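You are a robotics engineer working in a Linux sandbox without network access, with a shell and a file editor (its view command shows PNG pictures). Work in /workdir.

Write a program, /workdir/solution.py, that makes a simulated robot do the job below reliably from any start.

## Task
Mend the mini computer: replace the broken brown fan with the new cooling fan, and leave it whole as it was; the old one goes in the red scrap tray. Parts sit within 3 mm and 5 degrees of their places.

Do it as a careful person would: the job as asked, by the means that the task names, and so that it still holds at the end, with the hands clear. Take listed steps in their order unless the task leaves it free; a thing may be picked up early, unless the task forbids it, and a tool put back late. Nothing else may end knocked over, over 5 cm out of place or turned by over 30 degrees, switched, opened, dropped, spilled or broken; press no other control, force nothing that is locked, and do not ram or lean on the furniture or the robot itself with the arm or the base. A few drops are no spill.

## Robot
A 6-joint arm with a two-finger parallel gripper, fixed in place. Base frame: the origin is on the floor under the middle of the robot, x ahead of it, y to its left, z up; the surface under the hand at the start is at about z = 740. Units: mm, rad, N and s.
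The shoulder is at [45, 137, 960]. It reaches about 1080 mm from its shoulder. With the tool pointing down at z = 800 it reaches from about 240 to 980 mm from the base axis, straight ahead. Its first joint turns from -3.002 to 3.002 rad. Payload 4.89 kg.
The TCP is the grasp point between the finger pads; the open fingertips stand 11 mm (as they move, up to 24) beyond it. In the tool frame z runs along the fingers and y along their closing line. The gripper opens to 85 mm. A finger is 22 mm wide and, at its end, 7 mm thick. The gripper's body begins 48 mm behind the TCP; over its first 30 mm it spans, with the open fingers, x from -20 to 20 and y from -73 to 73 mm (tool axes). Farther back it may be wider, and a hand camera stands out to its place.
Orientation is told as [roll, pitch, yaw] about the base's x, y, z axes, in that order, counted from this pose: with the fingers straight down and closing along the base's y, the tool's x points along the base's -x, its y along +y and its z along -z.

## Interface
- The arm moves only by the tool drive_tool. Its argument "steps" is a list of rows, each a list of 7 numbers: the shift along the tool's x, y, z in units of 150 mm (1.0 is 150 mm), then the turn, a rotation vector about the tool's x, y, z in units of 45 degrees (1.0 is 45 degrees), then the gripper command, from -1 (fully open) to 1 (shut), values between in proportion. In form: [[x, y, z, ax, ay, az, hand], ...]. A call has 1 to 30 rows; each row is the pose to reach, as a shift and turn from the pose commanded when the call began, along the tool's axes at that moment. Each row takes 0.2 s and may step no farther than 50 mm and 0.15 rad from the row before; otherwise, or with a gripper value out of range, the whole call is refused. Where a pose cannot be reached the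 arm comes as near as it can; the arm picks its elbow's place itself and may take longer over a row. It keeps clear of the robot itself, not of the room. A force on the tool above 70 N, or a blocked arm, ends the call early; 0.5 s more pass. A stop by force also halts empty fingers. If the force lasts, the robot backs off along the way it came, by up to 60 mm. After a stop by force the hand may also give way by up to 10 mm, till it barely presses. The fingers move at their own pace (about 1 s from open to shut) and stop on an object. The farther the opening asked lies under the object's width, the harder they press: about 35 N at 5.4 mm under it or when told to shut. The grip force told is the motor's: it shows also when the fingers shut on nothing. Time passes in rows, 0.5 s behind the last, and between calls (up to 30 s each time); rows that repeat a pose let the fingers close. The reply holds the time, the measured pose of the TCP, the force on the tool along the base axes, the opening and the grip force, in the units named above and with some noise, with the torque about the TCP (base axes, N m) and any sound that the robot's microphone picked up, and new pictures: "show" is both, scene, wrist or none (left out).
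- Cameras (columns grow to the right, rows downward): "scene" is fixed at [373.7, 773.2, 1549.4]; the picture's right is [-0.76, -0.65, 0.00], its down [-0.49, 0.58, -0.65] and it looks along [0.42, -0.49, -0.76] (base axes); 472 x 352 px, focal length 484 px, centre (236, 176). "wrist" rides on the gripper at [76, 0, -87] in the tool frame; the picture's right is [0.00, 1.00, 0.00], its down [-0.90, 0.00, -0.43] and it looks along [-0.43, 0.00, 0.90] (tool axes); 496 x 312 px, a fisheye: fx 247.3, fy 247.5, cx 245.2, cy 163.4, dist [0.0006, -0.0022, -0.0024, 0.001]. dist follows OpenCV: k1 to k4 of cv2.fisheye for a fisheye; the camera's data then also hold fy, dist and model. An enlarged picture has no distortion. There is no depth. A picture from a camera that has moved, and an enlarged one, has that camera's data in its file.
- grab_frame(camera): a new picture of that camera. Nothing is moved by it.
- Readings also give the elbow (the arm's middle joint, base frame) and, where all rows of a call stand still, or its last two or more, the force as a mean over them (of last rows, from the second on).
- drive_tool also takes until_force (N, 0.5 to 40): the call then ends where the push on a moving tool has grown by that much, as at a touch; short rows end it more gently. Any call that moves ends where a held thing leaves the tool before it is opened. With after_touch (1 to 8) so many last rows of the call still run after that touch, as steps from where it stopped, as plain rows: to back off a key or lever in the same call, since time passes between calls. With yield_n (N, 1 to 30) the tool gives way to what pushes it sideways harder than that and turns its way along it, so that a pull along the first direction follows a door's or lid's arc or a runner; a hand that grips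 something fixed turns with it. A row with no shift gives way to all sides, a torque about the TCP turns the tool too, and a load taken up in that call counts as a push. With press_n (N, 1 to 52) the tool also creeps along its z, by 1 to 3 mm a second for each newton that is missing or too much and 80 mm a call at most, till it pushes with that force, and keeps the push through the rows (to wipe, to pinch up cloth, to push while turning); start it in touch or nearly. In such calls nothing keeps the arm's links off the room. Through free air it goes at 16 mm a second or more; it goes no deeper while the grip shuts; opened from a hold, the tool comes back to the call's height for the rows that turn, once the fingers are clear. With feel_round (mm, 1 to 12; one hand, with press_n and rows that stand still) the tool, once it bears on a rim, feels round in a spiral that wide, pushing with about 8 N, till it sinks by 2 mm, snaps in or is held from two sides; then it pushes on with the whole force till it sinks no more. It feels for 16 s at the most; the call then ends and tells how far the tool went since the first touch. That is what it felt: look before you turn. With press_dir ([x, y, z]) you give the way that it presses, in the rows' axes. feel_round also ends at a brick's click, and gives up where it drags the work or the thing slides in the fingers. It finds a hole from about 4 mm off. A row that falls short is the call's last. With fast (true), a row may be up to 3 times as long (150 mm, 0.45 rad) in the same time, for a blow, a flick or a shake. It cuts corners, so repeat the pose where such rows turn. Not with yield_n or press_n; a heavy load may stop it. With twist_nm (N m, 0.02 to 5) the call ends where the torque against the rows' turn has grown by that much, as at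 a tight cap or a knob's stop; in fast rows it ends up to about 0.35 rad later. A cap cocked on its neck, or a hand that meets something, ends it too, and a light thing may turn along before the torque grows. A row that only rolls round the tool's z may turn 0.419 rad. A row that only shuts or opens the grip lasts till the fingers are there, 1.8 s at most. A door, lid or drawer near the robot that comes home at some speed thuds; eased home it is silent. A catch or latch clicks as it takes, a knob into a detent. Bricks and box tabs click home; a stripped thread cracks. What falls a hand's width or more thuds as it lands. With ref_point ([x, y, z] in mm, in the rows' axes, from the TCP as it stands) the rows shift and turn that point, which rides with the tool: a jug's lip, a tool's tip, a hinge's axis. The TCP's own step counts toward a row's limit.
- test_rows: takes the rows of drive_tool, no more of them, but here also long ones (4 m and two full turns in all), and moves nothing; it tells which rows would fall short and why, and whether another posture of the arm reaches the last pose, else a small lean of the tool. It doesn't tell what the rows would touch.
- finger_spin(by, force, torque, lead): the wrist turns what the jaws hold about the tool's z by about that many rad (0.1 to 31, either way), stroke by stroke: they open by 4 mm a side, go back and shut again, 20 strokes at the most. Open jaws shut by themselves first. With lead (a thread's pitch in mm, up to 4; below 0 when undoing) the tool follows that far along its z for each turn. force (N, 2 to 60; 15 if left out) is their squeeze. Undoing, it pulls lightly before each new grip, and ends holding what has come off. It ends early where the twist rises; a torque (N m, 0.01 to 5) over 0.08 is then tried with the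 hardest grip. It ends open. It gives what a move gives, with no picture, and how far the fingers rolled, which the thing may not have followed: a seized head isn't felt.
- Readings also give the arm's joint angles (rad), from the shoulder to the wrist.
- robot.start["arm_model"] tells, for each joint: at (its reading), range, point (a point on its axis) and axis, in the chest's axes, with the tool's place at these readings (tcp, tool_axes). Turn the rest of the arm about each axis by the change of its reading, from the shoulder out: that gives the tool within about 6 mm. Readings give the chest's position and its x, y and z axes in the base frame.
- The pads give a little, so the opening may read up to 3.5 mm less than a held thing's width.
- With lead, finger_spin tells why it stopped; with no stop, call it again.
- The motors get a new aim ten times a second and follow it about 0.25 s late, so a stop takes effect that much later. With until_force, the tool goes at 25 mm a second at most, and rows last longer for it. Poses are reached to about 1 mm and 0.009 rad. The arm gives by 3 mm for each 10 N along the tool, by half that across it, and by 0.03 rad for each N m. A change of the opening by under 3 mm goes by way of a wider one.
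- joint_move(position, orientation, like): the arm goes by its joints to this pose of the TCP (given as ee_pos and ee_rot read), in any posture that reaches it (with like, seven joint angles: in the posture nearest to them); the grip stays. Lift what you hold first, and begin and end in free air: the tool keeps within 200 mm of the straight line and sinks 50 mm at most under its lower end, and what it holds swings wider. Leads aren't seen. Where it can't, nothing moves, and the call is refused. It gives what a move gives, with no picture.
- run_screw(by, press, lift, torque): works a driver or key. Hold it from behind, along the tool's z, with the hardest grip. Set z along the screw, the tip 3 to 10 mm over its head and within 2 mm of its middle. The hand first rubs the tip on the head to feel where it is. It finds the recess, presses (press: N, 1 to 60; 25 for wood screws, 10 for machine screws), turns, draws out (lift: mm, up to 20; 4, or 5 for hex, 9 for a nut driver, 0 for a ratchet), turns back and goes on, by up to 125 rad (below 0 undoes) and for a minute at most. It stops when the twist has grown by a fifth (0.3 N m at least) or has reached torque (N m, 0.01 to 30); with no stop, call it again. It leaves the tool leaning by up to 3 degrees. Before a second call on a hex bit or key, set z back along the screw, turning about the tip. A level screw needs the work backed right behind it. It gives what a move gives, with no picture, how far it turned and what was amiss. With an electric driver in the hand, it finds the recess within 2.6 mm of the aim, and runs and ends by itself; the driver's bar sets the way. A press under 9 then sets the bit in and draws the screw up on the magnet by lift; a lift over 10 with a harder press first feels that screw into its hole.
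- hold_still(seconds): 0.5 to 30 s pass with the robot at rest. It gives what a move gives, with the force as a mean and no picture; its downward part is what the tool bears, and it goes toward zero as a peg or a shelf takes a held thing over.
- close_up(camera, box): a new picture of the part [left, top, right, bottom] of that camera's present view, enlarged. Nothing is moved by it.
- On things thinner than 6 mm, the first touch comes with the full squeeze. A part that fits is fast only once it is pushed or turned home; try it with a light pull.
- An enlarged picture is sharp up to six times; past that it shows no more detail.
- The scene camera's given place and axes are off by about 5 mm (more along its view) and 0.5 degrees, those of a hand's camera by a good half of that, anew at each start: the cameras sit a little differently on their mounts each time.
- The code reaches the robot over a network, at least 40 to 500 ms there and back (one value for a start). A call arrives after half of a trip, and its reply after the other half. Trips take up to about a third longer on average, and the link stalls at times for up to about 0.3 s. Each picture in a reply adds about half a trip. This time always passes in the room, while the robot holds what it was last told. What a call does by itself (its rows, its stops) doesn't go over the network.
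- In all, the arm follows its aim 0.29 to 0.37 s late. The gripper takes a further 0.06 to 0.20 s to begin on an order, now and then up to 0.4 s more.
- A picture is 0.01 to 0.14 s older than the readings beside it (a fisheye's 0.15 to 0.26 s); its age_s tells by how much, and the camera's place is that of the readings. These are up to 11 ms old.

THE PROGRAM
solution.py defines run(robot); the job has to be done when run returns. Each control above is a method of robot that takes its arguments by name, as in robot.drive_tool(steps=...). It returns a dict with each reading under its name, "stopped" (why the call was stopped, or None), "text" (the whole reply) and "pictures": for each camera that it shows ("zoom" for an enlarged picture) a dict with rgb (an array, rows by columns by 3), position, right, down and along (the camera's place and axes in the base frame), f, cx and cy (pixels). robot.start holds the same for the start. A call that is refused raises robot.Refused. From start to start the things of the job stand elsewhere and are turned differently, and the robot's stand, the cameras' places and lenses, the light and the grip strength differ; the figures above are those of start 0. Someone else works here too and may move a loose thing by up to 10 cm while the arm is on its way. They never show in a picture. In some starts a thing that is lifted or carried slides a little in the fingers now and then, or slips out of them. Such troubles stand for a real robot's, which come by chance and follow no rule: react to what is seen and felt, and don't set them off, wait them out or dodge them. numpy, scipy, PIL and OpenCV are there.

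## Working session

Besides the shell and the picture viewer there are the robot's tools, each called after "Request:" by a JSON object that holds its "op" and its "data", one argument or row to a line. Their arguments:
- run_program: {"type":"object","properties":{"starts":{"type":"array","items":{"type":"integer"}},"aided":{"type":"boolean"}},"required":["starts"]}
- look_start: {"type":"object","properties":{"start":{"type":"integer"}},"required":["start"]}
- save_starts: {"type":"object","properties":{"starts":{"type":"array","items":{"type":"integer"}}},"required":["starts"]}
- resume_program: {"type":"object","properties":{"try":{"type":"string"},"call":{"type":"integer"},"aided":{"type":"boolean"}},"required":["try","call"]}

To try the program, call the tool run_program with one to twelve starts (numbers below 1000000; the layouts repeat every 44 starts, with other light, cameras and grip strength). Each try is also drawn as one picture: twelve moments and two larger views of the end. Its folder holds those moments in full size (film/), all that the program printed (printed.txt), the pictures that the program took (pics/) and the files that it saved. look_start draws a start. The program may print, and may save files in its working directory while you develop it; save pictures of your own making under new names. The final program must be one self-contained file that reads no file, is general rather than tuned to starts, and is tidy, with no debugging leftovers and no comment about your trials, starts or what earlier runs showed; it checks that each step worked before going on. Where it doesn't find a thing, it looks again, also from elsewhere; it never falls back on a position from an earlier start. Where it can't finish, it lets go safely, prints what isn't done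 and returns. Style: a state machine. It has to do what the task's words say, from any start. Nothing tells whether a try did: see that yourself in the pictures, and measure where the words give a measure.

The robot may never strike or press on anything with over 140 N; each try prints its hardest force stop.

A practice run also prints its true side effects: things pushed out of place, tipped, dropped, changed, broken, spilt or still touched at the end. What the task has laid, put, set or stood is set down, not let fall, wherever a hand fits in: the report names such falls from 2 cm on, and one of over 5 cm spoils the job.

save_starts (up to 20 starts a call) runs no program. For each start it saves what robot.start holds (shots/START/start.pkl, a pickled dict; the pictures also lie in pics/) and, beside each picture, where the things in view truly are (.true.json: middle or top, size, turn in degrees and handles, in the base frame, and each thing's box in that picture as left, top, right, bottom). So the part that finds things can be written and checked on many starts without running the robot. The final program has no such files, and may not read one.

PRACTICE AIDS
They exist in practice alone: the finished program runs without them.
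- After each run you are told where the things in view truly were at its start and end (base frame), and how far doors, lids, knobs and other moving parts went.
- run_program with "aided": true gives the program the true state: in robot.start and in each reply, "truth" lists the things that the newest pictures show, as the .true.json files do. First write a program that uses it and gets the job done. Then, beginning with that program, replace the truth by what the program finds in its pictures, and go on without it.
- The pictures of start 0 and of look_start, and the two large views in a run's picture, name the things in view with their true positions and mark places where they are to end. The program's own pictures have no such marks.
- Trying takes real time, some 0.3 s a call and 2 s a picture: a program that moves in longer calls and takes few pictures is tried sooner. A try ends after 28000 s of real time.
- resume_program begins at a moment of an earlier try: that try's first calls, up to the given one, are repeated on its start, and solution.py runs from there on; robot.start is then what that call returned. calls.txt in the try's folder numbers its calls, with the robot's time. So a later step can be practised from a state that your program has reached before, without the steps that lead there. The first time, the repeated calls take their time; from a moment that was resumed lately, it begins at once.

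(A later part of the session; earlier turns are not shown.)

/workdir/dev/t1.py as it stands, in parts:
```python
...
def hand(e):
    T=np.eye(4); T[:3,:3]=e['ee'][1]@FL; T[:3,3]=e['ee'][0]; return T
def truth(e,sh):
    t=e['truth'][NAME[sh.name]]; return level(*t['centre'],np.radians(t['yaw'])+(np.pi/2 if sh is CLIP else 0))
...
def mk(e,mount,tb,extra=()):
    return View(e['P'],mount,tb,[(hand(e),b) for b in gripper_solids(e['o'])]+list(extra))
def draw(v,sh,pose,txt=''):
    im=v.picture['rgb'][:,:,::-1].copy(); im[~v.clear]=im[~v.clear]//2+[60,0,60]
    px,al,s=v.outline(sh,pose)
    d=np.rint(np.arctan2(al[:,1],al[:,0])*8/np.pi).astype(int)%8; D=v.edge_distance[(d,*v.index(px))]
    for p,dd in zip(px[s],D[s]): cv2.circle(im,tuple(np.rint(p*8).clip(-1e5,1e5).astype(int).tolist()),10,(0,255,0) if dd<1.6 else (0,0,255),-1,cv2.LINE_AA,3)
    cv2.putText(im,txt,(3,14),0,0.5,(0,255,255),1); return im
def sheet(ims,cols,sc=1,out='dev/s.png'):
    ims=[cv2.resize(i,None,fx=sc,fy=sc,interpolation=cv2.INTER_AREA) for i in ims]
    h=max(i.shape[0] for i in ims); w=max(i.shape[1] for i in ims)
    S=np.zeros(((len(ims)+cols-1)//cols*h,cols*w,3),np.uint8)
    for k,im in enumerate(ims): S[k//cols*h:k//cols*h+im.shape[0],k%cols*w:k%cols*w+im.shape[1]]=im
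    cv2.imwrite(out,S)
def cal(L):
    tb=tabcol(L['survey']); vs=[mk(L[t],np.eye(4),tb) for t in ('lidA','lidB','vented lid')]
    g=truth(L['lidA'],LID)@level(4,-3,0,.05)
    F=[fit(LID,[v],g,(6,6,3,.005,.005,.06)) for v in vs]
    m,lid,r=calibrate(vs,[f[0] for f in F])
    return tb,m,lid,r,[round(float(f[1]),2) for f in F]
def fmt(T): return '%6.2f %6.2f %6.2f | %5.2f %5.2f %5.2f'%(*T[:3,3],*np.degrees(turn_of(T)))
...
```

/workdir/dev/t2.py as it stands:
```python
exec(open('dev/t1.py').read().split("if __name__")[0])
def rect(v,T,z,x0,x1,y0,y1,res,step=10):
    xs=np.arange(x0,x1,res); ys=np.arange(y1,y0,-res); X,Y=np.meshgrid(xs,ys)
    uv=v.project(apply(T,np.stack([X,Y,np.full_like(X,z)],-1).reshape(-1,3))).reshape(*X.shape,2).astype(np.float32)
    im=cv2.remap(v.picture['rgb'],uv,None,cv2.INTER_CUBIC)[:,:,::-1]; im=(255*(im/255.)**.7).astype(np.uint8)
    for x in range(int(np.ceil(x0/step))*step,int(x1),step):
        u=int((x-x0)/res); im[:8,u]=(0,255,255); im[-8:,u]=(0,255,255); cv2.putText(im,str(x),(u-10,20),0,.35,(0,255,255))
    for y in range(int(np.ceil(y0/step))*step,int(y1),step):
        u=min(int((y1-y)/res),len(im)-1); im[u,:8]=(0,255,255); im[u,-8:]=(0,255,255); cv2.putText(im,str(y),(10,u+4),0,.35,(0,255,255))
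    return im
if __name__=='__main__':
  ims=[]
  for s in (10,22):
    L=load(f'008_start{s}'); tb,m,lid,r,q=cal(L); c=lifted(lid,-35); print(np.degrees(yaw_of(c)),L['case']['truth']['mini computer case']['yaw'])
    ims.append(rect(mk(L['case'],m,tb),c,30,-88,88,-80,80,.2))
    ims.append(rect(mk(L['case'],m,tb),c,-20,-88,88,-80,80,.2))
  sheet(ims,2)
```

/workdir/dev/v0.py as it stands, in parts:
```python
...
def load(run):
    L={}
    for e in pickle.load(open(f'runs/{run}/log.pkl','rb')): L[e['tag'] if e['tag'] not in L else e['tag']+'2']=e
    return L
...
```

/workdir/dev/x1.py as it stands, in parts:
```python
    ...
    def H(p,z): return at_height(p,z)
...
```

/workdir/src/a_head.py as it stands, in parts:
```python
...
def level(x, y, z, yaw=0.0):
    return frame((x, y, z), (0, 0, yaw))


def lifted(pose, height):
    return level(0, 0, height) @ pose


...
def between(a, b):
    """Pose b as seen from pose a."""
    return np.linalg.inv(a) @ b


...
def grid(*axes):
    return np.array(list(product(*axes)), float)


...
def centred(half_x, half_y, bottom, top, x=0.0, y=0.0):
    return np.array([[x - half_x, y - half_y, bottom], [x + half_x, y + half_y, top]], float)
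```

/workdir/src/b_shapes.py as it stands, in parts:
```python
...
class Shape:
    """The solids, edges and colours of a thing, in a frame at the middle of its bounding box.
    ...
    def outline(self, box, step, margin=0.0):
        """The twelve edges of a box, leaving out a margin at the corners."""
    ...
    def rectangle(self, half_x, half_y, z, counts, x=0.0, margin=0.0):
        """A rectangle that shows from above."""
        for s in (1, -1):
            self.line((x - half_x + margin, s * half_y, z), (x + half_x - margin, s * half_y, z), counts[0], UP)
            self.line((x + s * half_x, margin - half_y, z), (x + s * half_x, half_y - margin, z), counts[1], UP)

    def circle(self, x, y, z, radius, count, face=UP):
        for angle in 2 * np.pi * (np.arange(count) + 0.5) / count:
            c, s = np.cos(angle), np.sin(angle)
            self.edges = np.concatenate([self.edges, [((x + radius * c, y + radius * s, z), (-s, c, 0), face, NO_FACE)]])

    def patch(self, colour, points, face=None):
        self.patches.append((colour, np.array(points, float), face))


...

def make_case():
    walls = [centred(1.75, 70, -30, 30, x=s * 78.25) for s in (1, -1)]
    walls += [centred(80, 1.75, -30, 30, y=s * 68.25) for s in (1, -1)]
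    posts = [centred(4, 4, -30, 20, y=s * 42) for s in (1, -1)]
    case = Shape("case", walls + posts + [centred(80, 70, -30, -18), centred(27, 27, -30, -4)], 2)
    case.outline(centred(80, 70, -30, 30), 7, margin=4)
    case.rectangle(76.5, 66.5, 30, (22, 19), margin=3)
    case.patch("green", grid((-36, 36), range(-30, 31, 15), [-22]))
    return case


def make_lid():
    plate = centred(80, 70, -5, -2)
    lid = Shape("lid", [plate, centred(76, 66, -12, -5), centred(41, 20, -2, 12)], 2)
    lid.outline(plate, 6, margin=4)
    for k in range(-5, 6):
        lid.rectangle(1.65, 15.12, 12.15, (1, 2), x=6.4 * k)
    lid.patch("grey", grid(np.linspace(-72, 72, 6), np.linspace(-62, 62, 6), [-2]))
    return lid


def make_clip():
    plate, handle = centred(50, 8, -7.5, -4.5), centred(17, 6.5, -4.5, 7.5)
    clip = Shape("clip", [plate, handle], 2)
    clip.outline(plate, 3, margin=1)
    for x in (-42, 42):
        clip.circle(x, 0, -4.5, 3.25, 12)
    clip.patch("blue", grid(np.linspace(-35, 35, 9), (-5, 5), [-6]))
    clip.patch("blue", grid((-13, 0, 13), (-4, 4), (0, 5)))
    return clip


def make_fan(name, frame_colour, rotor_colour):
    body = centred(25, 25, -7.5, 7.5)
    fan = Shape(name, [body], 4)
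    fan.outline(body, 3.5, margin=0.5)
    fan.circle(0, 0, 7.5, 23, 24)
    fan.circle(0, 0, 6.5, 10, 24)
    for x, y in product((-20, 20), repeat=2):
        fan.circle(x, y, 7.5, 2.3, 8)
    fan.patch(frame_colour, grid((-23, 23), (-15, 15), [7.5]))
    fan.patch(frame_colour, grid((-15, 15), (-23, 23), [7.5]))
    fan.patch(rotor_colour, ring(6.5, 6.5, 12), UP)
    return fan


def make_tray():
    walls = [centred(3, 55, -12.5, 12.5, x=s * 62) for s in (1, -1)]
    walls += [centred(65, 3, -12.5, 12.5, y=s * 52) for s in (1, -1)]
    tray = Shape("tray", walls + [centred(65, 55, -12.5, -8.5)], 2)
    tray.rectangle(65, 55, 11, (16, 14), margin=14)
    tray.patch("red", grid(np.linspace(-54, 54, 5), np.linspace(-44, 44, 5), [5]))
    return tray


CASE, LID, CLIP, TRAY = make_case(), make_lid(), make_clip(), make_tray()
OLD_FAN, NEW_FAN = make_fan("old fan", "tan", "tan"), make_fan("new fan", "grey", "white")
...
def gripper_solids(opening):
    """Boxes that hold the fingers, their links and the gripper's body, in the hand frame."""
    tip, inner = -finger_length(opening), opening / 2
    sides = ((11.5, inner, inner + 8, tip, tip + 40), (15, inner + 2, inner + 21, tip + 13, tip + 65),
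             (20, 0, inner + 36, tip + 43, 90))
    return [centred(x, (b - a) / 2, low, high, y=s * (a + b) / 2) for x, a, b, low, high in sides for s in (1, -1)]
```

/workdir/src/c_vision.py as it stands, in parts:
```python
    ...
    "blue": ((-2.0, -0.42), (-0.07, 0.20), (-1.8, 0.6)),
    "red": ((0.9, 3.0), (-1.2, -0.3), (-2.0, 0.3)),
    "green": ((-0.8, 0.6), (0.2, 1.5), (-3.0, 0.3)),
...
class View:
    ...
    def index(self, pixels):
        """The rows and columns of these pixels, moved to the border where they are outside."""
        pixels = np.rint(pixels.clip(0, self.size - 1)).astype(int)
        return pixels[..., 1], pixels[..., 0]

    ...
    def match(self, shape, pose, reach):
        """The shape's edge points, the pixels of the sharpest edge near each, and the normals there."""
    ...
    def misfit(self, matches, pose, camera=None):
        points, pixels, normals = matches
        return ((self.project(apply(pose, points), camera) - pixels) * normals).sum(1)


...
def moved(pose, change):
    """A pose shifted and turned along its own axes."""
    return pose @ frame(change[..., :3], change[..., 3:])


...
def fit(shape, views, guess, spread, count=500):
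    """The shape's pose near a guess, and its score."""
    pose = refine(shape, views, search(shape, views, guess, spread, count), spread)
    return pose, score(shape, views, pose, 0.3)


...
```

View /workdir/dev/s.png

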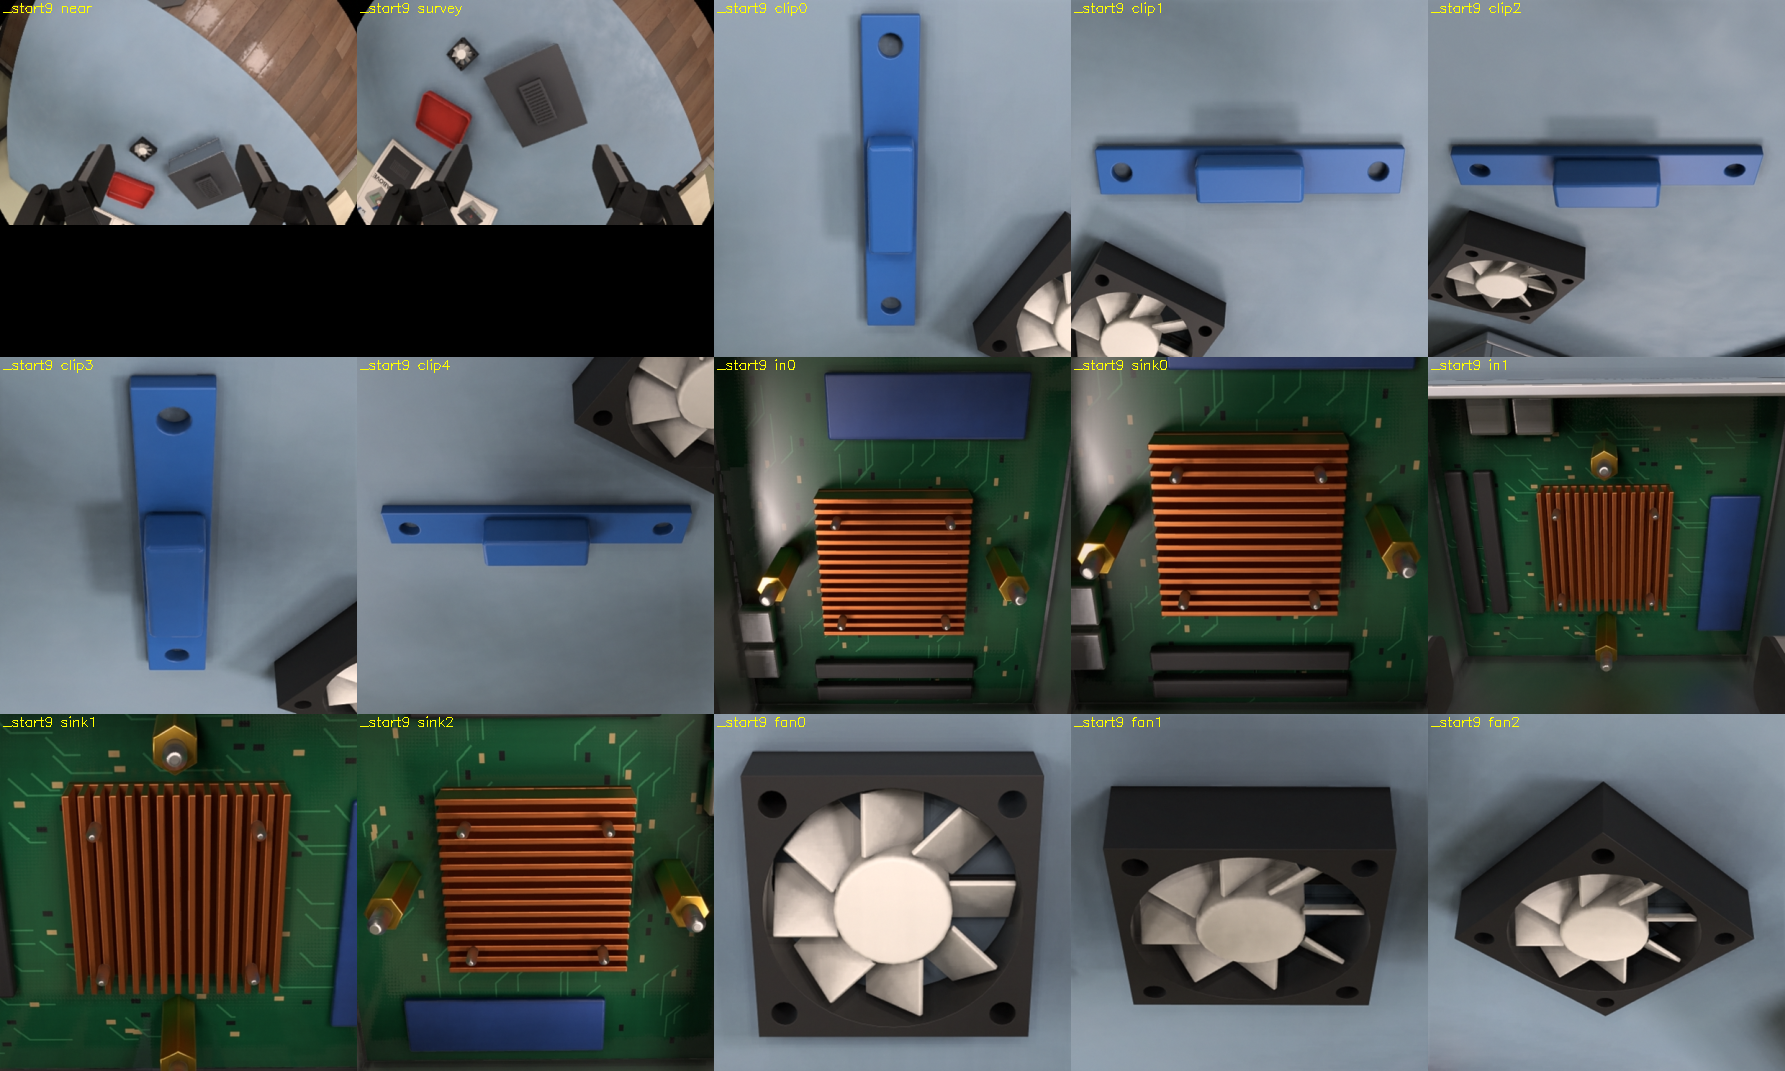

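```bash
cd /workdir && cat > dev/dims.py <<'E'
exec(open('dev/t2.py').read().split("if __name__")[0])
def adjust(build,p0,sets,reaches=(8,6,4,3,2,2,2),prior=.05):
    names=list(p0); p=np.array([p0[k] for k in names],float); poses=[s[1] for s in sets]
    for reach in reaches:
        sh=build(**dict(zip(names,p))); sh0=sh; M=[]
        dE=[]
        for i in range(len(p)):
            q=p.copy(); q[i]+=1e-4; dE.append((build(**dict(zip(names,q))).edges[:,0]-sh.edges[:,0])/1e-4)
        dE=np.array(dE)
        for (vs,_,free),T in zip(sets,poses):
            for v in vs:
                pts,px,n=v.match(sh,T,reach); idx=[np.flatnonzero((sh.edges[:,0]==a).all(1))[0] for a in pts]; M.append((pts,px,n,dE[:,idx]))
        def res(x):
            r=[];k=0
            for j,((vs,_,free),T) in enumerate(zip(sets,poses)):
                P=moved(T,np.array([1,1,0,0,0,.01])*free*np.r_[x[len(p)+3*j:][:2],0,0,0,x[len(p)+3*j+2]])
                for v in vs:
                    pts,px,n,d=M[k];k+=1; r.append(v.misfit((pts+np.tensordot(x[:len(p)],d,1),px,n),P))
            return np.r_[np.concatenate(r),x*prior]
        o=least_squares(res,np.zeros(len(p)+3*len(sets)),loss='soft_l1',f_scale=.4); x=o.x
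        poses=[moved(T,np.array([1,1,0,0,0,.01])*s[2]*np.r_[x[len(p)+3*j:][:2],0,0,0,x[len(p)+3*j+2]]) for j,(T,s) in enumerate(zip(poses,sets))]; p=p+x[:len(p)]
    print({k:round(float(a),2) for k,a in zip(names,p)},'med',np.median(abs(o.fun)).round(2))
    for s,T in zip(sets,poses): print('   ',fmt(between(s[1],T)))
    return build(**dict(zip(names,p))),poses
C={}
for s in (9,23):
    L=load(f'010_start{s}'); C[s]=(L,*cal(L)); print(s,fmt(C[s][2]),C[s][4:])
def views(s,tags): L,tb,m=C[s][:3]; return [mk(L[t],m,tb) for t in tags]
def clip(hx,hy,lo,hi,r,hole,ax,ay,top):
    c=Shape('clip',[centred(50,8,-7.5,7.5)],2); c.outline(centred(hx,hy,lo,hi),3.03,1)
    for x in (-1,1): c.circle(x*hole,0,hi,r,12)
    c.outline(centred(ax,ay,hi,top),3.03,2); c.edges=c.edges[~((abs(c.edges[:,0,2]-hi)<1e-9)&(abs(c.edges[:,0,0])<ax+.1))]
    return c
def fan(h,lo,hi,duct,hub,hz,r,hole):
    f=Shape('new fan',[centred(25,25,-7.5,7.5)],4); f.outline(centred(h,h,lo,hi),3.53,.5); f.circle(0,0,hi,duct,24); f.circle(0,0,hz,hub,24)
    for x,y in product((-1,1),repeat=2): f.circle(x*hole,y*hole,hi,r,8)
    return f
def case(sx,sy,shx,shy,sz,slo,r1,r2,ry,rhx,rhy,rz,rlo,hx,hy,hz,ix,iy,ox,oy):
    c=Shape('case',[centred(80,70,-30,30)],1)
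    c.outline(centred(shx,shy,slo,sz,sx,sy),4.1,2)
    for r in (r1,r2): c.outline(centred(rhx,rhy,rlo,rz,r,ry),6.1,1.5)
    c.rectangle(hx,hy,hz,(15,12),margin=.1)
    c.rectangle(ix,iy,30,(16,14),margin=3); c.outline(centred(ox,oy,-30,30),10.1,4)
    return c
ims=[]
vs=views(9,[f'clip{k}' for k in range(5)]); g=truth(C[9][0]['clip0'],CLIP); g[2,3]=747.5; g,_=fit(CLIP,vs,g,(2,2,0,0,0,.03))
sh,P=adjust(clip,dict(hx=50,hy=8,lo=-7.5,hi=-4.5,r=3.25,hole=42,ax=17,ay=6.5,top=7.5),[(vs,g,1)]); ims+=[draw(v,sh,P[0]) for v in vs[:4]]
vs=views(9,[f'fan{k}' for k in range(3)]); g=truth(C[9][0]['fan0'],NEW_FAN); g[2,3]=747.5; g,_=fit(NEW_FAN,vs,g,(2,2,0,0,0,.03))
sh,P=adjust(fan,dict(h=25,lo=-7.5,hi=7.5,duct=23,hub=10,hz=6.5,r=2.3,hole=20),[(vs,g,1)]); ims+=[draw(v,sh,P[0]) for v in vs[:2]]
S=[]
for s in (9,23):
    vs=views(s,[f'{t}{k}' for t in ('case','in') for k in range(4)]); g=lifted(C[s][3],-35); S.append((vs,g,1))
sh,P=adjust(case,dict(sx=-58,sy=15,shx=11,shy=35,sz=-20,slo=-23,r1=52,r2=64,ry=0,rhx=4,rhy=35,rz=-16,rlo=-23,hx=27,hy=27,hz=-4,ix=76,iy=66,ox=79.7,oy=69.7),S)
ims+=[draw(S[0][0][k],sh,P[0]) for k in (0,1,2,4,5,6)]
sheet(ims,4,.9)
E
python3 dev/dims.py
```

```text
Traceback (most recent call last):
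  File "/workdir/dev/dims.py", line 1, in <module>
    exec(open('dev/t2.py').read().split("if __name__")[0])
    ~~~~^^^^^^^^^^^^^^^^^^^^^^^^^^^^^^^^^^^^^^^^^^^^^^^^^^
  File "<string>", line 1
    exec(open('dev/t1.py').read().split("
                                        ^
SyntaxError: unterminated string literal (detected at line 1)
```

View /workdir/dev/s.png

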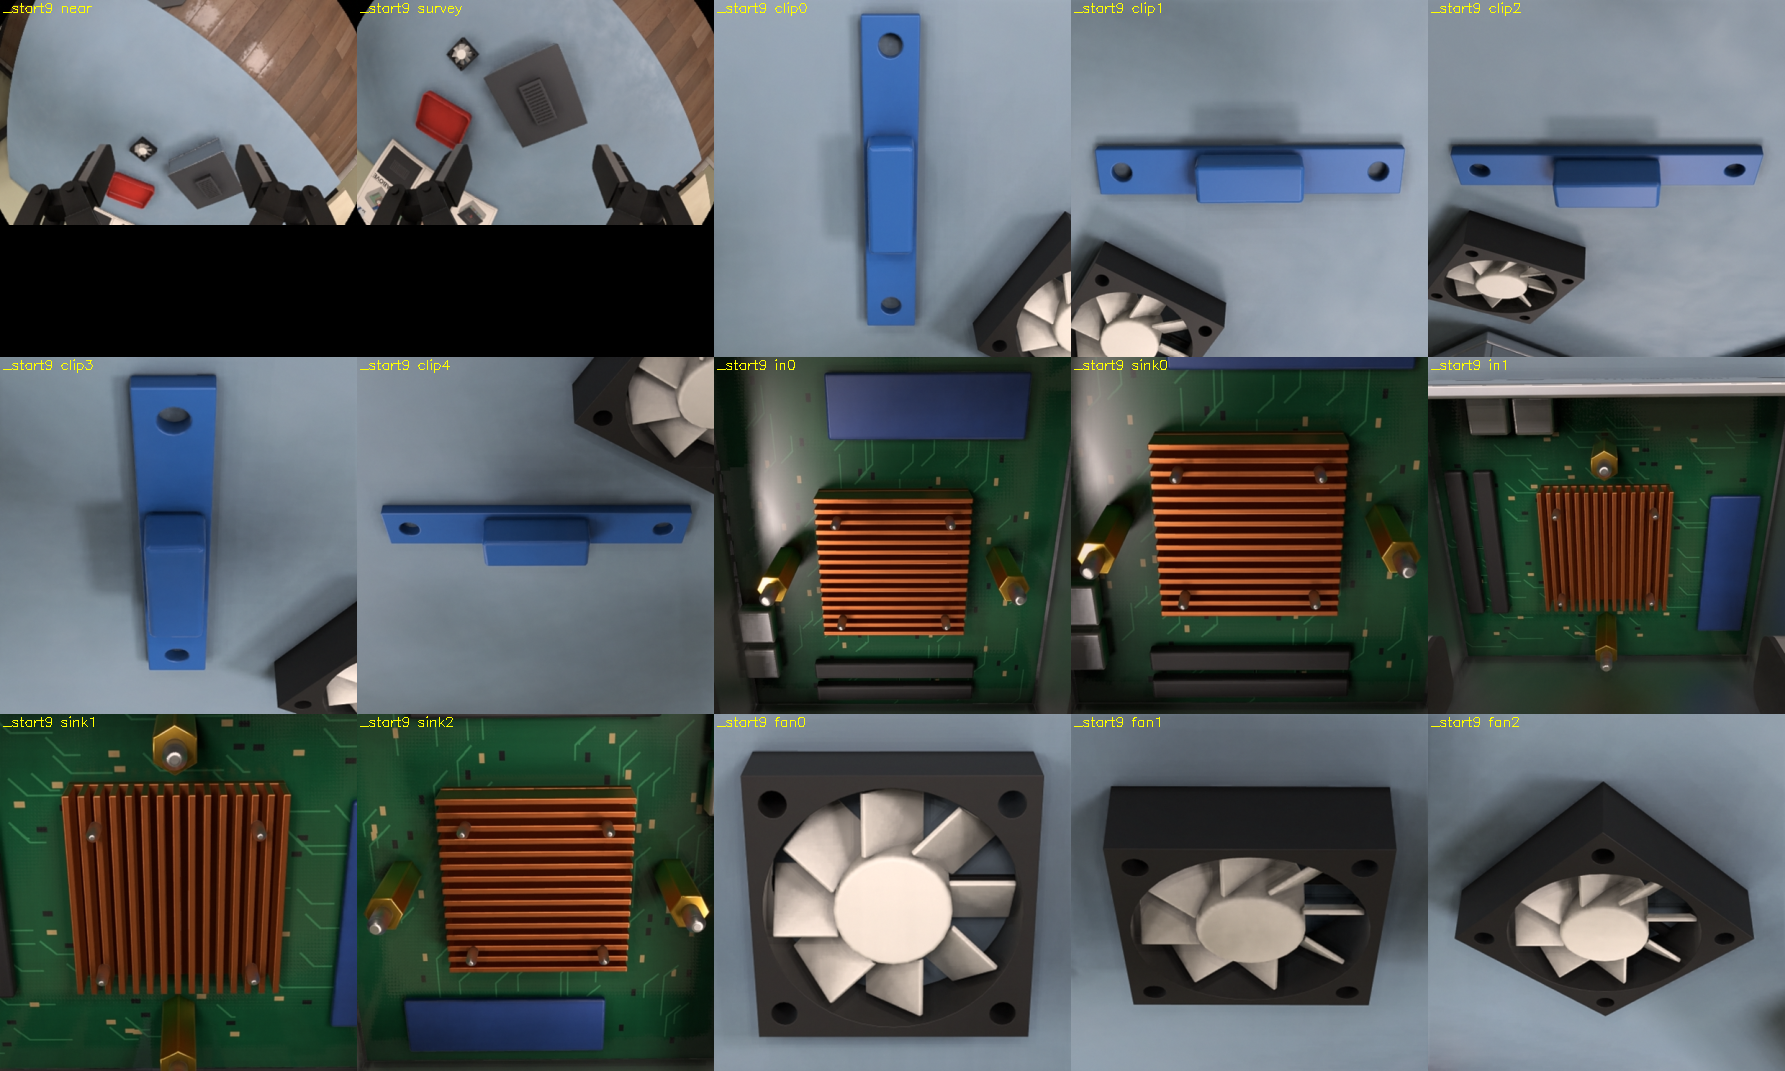

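```bash
cd /workdir && python3 - <<'E'
a=open('dev/t1.py').read().split("if __name__")[0]
b=open('dev/t2.py').read().split("\n",1)[1].split("if __name__")[0]
open('dev/tl.py','w').write(a+b)
d=open('dev/dims.py').read().split("\n",1)[1]
open('dev/dims.py','w').write("import sys; sys.path.insert(0,'dev')\nfrom tl import *\n"+d)
E
python3 dev/dims.py
```

```text
9   1.33   0.71   5.19 | -0.16 -0.18 -0.21 (np.float64(0.2605209690180913), [0.99, 0.98, 0.94])
23  -1.79   0.22  -0.17 |  0.10  0.03  0.23 (np.float64(0.4924479558276682), [0.96, 0.95, 0.9])
{'hx': 49.69, 'hy': 7.96, 'lo': -7.72, 'hi': -3.52, 'r': 3.38, 'hole': 42.02, 'ax': 16.66, 'ay': 6.5, 'top': 6.91} med 0.51
     -0.24   0.04   0.00 |  0.00  0.00  0.08
{'h': 24.97, 'lo': -7.07, 'hi': 7.71, 'duct': 22.75, 'hub': 10.38, 'hz': 6.7, 'r': 2.36, 'hole': 19.97} med 0.47
     -0.07   0.16   0.00 |  0.00  0.00 -0.01
{'sx': -57.02, 'sy': 12.15, 'shx': 10.49, 'shy': 34.39, 'sz': -14.76, 'slo': -16.16, 'r1': 52.06, 'r2': 64.03, 'ry': -0.07, 'rhx': 3.23, 'rhy': 34.31, 'rz': -12.57, 'rlo': -19.85, 'hx': 26.22, 'hy': 27.88, 'hz': -4.04, 'ix': 76.42, 'iy': 66.43, 'ox': 79.62, 'oy': 66.85} med 0.5
      0.34  -0.30   0.00 |  0.00  0.00  0.06
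      0.04  -0.23   0.00 |  0.00  0.00  0.23
```

View /workdir/dev/s.png

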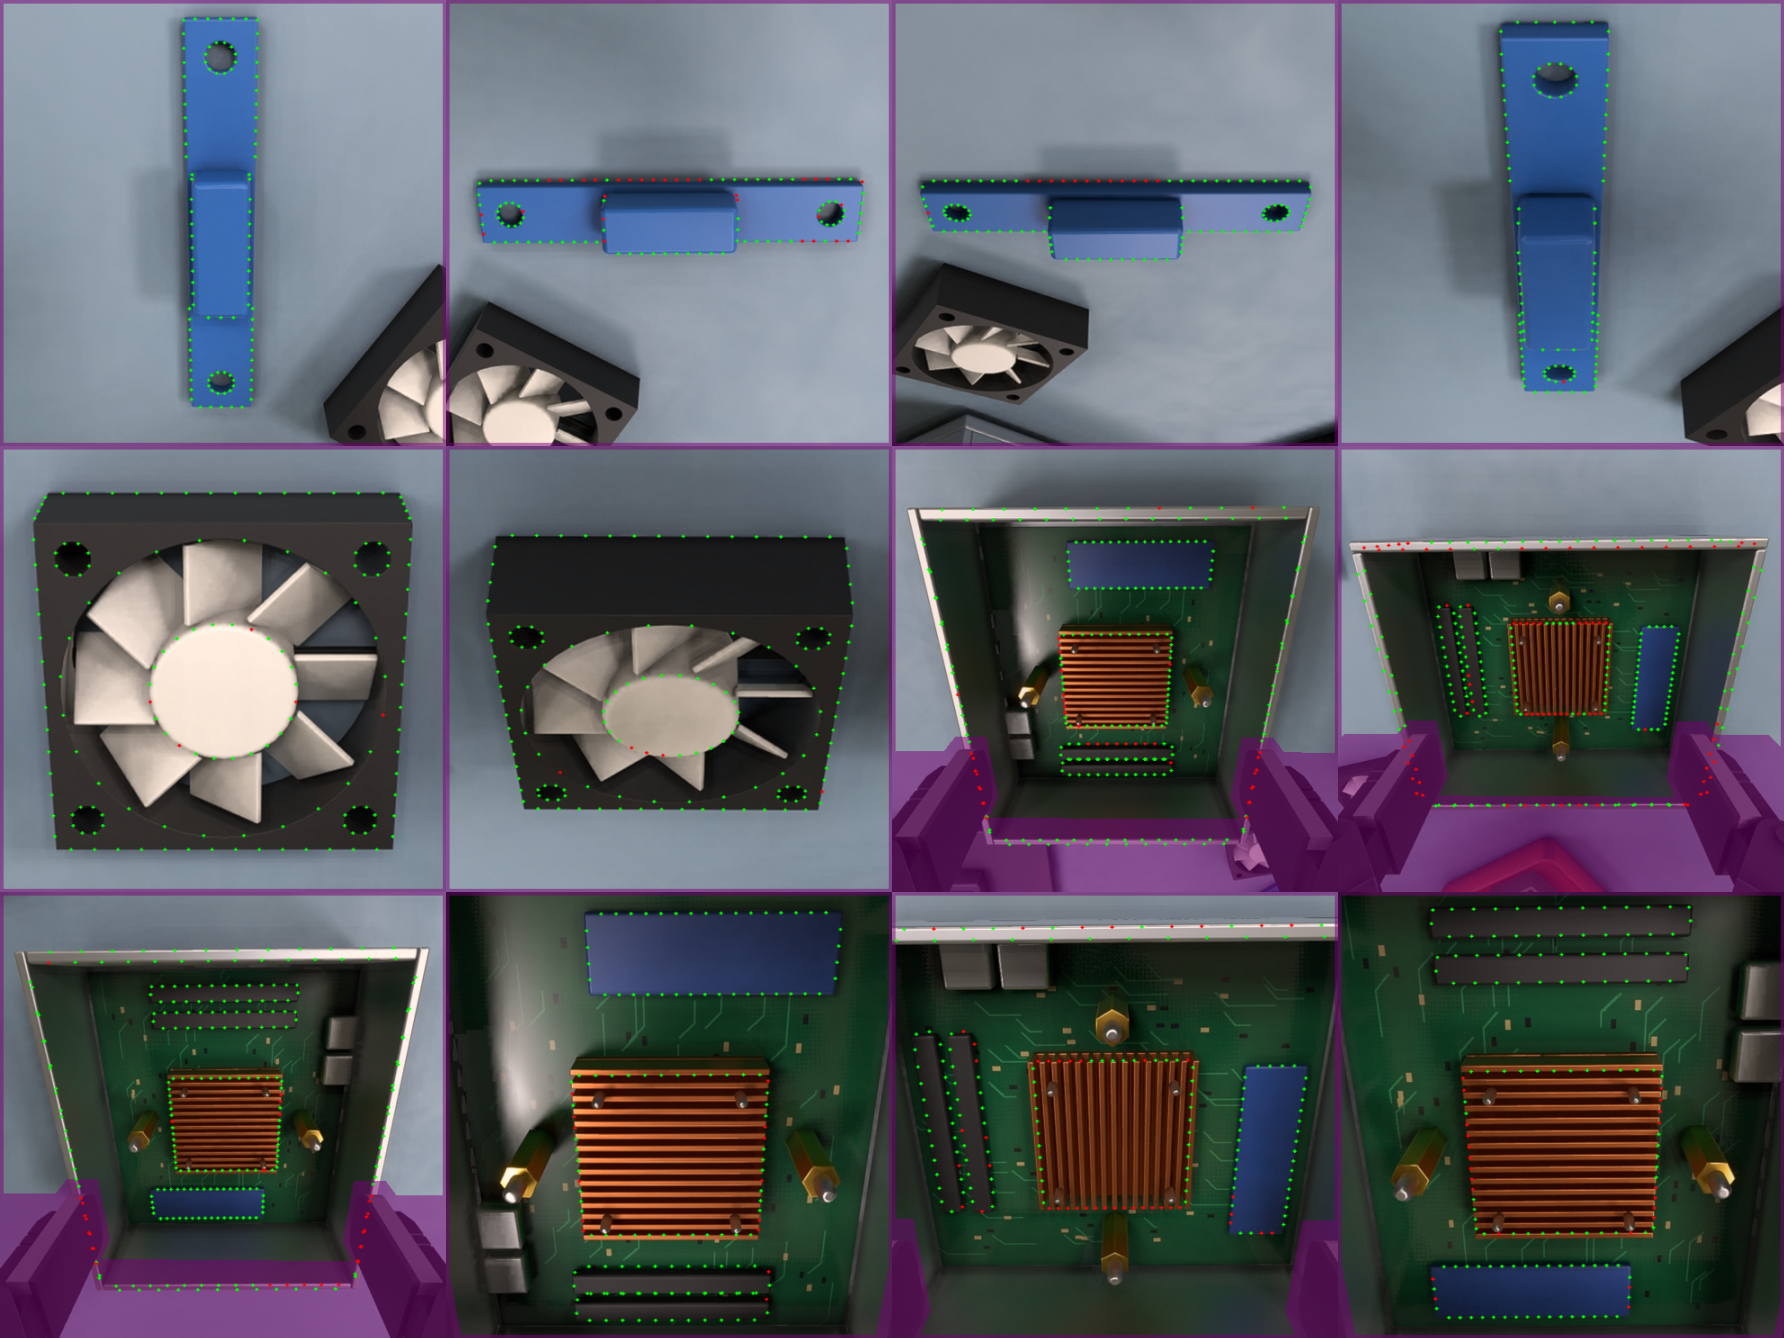

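```bash
cd /workdir && python3 - <<'E'
s=open('src/b_shapes.py').read()
a=s.index('def make_case'); b=s.index('def make_lid')
s=s[:a]+'''def make_case():
    walls = [centred(2, 70, -30, 30, x=s * 78) for s in (1, -1)] + [centred(80, 2, -30, 30, y=s * 68) for s in (1, -1)]
    posts = [centred(4, 4, -30, 20, y=s * 42) for s in (1, -1)]
    board, heat_sink = centred(80, 70, -30, -19), centred(27, 28, -30, -4)
    drive, memory = centred(10.5, 34.4, -16.5, -14.8, -57, 12.1), [centred(3.25, 34.3, -19.5, -12.5, x) for x in (52, 64)]
    case = Shape("case", [*walls, *posts, board, heat_sink, drive, *memory], 1)
    case.rectangle(76.3, 66.3, 30, (24, 20), margin=3)
    case.outline(drive, 3, margin=2)
    for slot in memory:
        case.outline(slot, 6, margin=1.5)
    case.patch("green", grid((-36, 36), range(-30, 31, 15), [-19]))
    case.patch("navy", grid((-62, -52), range(-15, 40, 13), [-15]))
    return case


'''+s[b:]
s=s.replace('''plate, handle = centred(50, 8, -7.5, -4.5), centred(17, 6.5, -4.5, 7.5)''','''plate, handle = centred(49.8, 7.95, -7.5, -3.5), centred(16.7, 6.5, -3.5, 7.2)''')
s=s.replace('''        clip.circle(x, 0, -4.5, 3.25, 12)
''','''        clip.circle(x, 0, -3.5, 3.4, 12)
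    clip.outline(handle, 6, margin=1.5)
''').replace('grid(np.linspace(-35, 35, 9), (-5, 5), [-6])','grid(np.linspace(-35, 35, 9), (-5, 5), [-5.5])')
s=s.replace('fan.circle(0, 0, 7.5, 23, 24)','fan.circle(0, 0, 7.5, 22.75, 24)').replace('fan.circle(0, 0, 6.5, 10, 24)','fan.circle(0, 0, 6.5, 10.4, 24)').replace('7.5, 2.3, 8','7.5, 2.35, 8')
s=s.replace('grid(np.linspace(-54, 54, 5), np.linspace(-44, 44, 5), [5])','np.r_[grid((-56, 56), range(-40, 41, 16), [5]), grid(range(-48, 49, 16), (-46, 46), [5])]')
s=s.replace('''             (20, 0, inner + 36, tip + 43, 90))''','''             (20, max(inner - 10, 9), inner + 33, tip + 43, 90), (20, 0, 40, 48, 90))''')
open('src/b_shapes.py','w').write(s)
s=open('src/c_vision.py').read()
s=s.replace('''    "red": (''','''    "navy": ((-1.5, -0.2), (-0.25, 0.05), (-2.2, 0.0)),
    "red": (''')
open('src/c_vision.py','w').write(s)
E
cat > dev/t3.py <<'E'
import sys; sys.path.insert(0,'dev')
from tl import *
ims=[]
for run in ('008_start10','008_start38','008_start16','008_start2','008_start22','008_start46','010_start9','010_start23'):
    L=load(run); tb,m,lid,r,q=cal(L); print(run,round(r,2),q); c=lifted(lid,-35)
    if run=='010_start23':
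        for t in ('lidA','lidB','vented lid'): v=mk(L[t],m,tb); ims.append(draw(v,LID,lid,t)); print(fmt(between(lid,fit(LID,[v],lid,(2,2,0,0,0,.02))[0])))
    held={}
    for tag,sh,z in [('lid_held1',LID,-23),('clip_held1',CLIP,-21.5),('old_held',OLD_FAN,-15.5),('new_held0',NEW_FAN,-15.5),('new_held1',NEW_FAN,-15.5),('clip_held2',CLIP,-21.5),('lid_held3',LID,-23)]:
        if tag not in L: continue
        v=mk(L[tag],m,tb); H=hand(L[tag]); p,q=fit(sh,[v],H@level(0,0,z),(4,1,3,.02,.08,.02)); held[tag]=between(H,p)
        print('   %-17s'%tag,fmt(held[tag]),'q %.2f'%q)
        if run=='008_start10' and tag!='lid_held3': ims.append(draw(v,sh,p,tag))
    for tag,h in [('case',0),('blue fan clip',0),('case_new',('new_held1',NEW_FAN)),('fan_seated',0),('case_clip',('clip_held2',CLIP)),('clip_seated',0)]+[(f'case{k}',0) for k in range(4)]:
        if tag not in L: continue
        v=mk(L[tag],m,tb,[(hand(L[tag])@held[h[0]],b) for b in h[1].solids] if h else ())
        R=[fit(CASE,[v],c@level(3,-2,0,.04+k),(4,4,0,0,0,.05)) for k in (0,np.pi)]; p,q=max(R,key=lambda a:a[1])
        print('   case in %-14s'%tag,fmt(between(c,p)),'q %.2f %.2f'%(R[0][1],R[1][1]))
        if run=='008_start10' and tag[:4]=='case': ims.append(draw(v,CASE,p,tag))
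sheet(ims,4,.85)
E
python3 dev/t3.py
```

```text
008_start10 0.3 [0.97, 0.98, 0.96]
   lid_held1          -0.43   0.23 -23.33 | -0.10 -0.08  0.08 q 0.96
   clip_held1         -0.36  -1.20 -21.22 |  1.29  0.39 -0.01 q 0.81
   old_held            0.28  -1.32 -15.47 |  0.01 -0.35 -0.09 q 0.94
   new_held0           0.07  -0.91 -15.45 |  0.31  0.03  0.05 q 0.93
   new_held1          -0.21  -1.30 -15.51 |  0.29  0.11  0.19 q 0.92
   clip_held2         -0.40  -1.14 -20.34 |  0.23  0.01  0.05 q 0.81
   lid_held3           0.11  -0.19 -22.23 |  0.13  0.36  0.41 q 0.97
   case in case            -0.32  -0.25   0.00 |  0.00  0.00  0.18 q 0.88 0.59
   case in blue fan clip   -0.12  -0.80   0.00 |  0.00  0.00 -0.06 q 0.84 0.47
   case in case_new        -0.51  -0.13   0.00 |  0.00  0.00  0.02 q 0.89 0.54
   case in fan_seated      -0.35   0.07   0.00 |  0.00  0.00 -0.04 q 0.84 0.50
   case in case_clip       -0.69  -0.10   0.00 |  0.00  0.00  0.04 q 0.90 0.61
   case in clip_seated     -0.39  -0.43   0.00 |  0.00  0.00  0.01 q 0.83 0.48
008_start38 0.27 [0.98, 0.95, 0.97]
   lid_held1          -1.17   0.56 -22.88 |  0.26  0.11 -0.18 q 0.96
   clip_held1         -1.68  -0.47 -21.97 |  0.42  0.11 -0.23 q 0.81
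   old_held           -0.93  -0.49 -15.96 | -0.08 -0.50 -0.26 q 0.96
   case in case             0.20  -0.78   0.00 |  0.00  0.00 -0.21 q 0.87 0.55
   case in blue fan clip   -0.06  -0.58   0.00 |  0.00  0.00  0.16 q 0.83 0.42
008_start16 0.36 [0.97, 0.97, 0.97]
   lid_held1           0.94  -0.08 -23.00 | -0.08  0.02  0.05 q 0.99
   clip_held1         -0.19   0.62 -21.63 |  0.14  0.19 -0.05 q 0.87
   old_held            0.89  -0.00 -15.55 |  0.21 -0.35  0.24 q 0.96
   case in case             0.28  -0.74   0.00 |  0.00  0.00 -0.02 q 0.88 0.57
   case in blue fan clip    0.26  -0.93   0.00 |  0.00  0.00 -0.03 q 0.90 0.54
008_start2 0.32 [0.96, 0.98, 0.98]
   lid_held1          -1.59   1.11 -23.23 | -0.20 -0.17  0.03 q 0.97
   clip_held1          0.19  -0.04 -21.37 |  0.14 -0.50  0.25 q 0.86
   old_held            1.62  -0.01 -16.01 | -0.08 -0.57  0.13 q 0.96
   new_held0          -0.43   0.59 -16.10 | -0.20 -0.07 -0.01 q 0.93
   new_held1          -0.09  -0.46 -15.99 | -0.34 -0.11  0.00 q 0.93
   clip_held2         -0.75  -0.02 -21.57 |  0.37 -0.35  0.07 q 0.86
   lid_held3           0.37   1.01 -22.93 | -0.03  0.20  0.06 q 0.97
   case in case            -0.35  -1.84   0.00 |  0.00  0.00 -0.00 q 0.88 0.56
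   case in blue fan clip   -0.01  -1.01   0.00 |  0.00  0.00  0.20 q 0.88 0.49
   case in case_new        -0.48  -1.65   0.00 |  0.00  0.00 -0.03 q 0.88 0.54
   case in fan_seated      -0.17  -1.41   0.00 |  0.00  0.00 -0.01 q 0.89 0.48
   case in case_clip       -0.48  -1.96   0.00 |  0.00  0.00  0.05 q 0.89 0.56
   case in clip_seated     -0.50  -1.52   0.00 |  0.00  0.00  0.06 q 0.87 0.49
008_start22 0.3 [0.98, 0.95, 0.97]
   lid_held1          -0.57   0.97 -23.56 |  0.13  0.37 -0.14 q 0.98
   clip_held1         -0.66  -0.53 -20.87 | -0.07  0.05 -0.03 q 0.88
   old_held           -1.22  -0.44 -16.34 | -0.19 -0.16 -0.19 q 0.96
   new_held0          -0.58   0.61 -22.53 |  0.00 -0.82  0.00 q 0.94
   case in case             0.68  -0.37   0.00 |  0.00  0.00  0.13 q 0.86 0.58
   case in blue fan clip    0.45  -0.09   0.00 |  0.00  0.00  0.08 q 0.84 0.47
008_start46 0.21 [0.97, 0.97, 0.98]
   lid_held1          -0.00   0.93 -22.77 |  0.08  0.14  0.22 q 0.96
   clip_held1         -0.59   0.08 -21.07 |  0.37  0.12  0.39 q 0.90
   old_held           -1.08  -0.13 -14.92 |  0.04 -0.22  0.37 q 0.95
   new_held0           1.57   0.13 -15.87 | -0.08 -0.34 -0.17 q 0.95
   new_held1           1.18   0.05 -15.77 | -0.01 -0.31 -0.08 q 0.95
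   clip_held2         -0.35  -0.41 -21.50 | -0.06  0.17  0.32 q 0.90
   case in case            -0.66  -1.43   0.00 |  0.00  0.00  0.01 q 0.90 0.57
   case in blue fan clip   -0.27  -0.77   0.00 |  0.00  0.00  0.08 q 0.89 0.49
   case in case_new        -0.66  -1.35   0.00 |  0.00  0.00  0.08 q 0.90 0.51
   case in fan_seated      -0.09  -0.64   0.00 |  0.00  0.00  0.03 q 0.88 0.48
   case in case_clip       -0.36  -1.37   0.00 |  0.00  0.00 -0.03 q 0.92 0.54
   case in clip_seated     -0.01  -0.63   0.00 |  0.00  0.00  0.05 q 0.88 0.47
010_start9 0.26 [0.99, 0.97, 0.95]
   case in case0            0.33  -0.39   0.00 |  0.00  0.00 -0.05 q 0.85 0.50
   case in case1            0.49  -0.33   0.00 |  0.00  0.00  0.08 q 0.85 0.51
   case in case2            0.30  -0.30   0.00 |  0.00  0.00  0.28 q 0.83 0.47
   case in case3            0.26  -0.47   0.00 |  0.00  0.00  0.05 q 0.83 0.52
010_start23 0.46 [0.97, 0.95, 0.89]
  0.00   0.00   0.00 |  0.00  0.00  0.01
 -0.08   0.19   0.00 |  0.00  0.00  0.03
  0.10  -0.19   0.00 |  0.00  0.00  0.05
   case in case0           -0.02  -0.39   0.00 |  0.00  0.00  0.11 q 0.83 0.51
   case in case1            0.00  -0.77   0.00 |  0.00  0.00  0.07 q 0.85 0.54
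   case in case2            0.32  -0.21   0.00 |  0.00  0.00  0.26 q 0.83 0.45
   case in case3           -0.07  -0.18   0.00 |  0.00  0.00 -0.05 q 0.70 0.49
```

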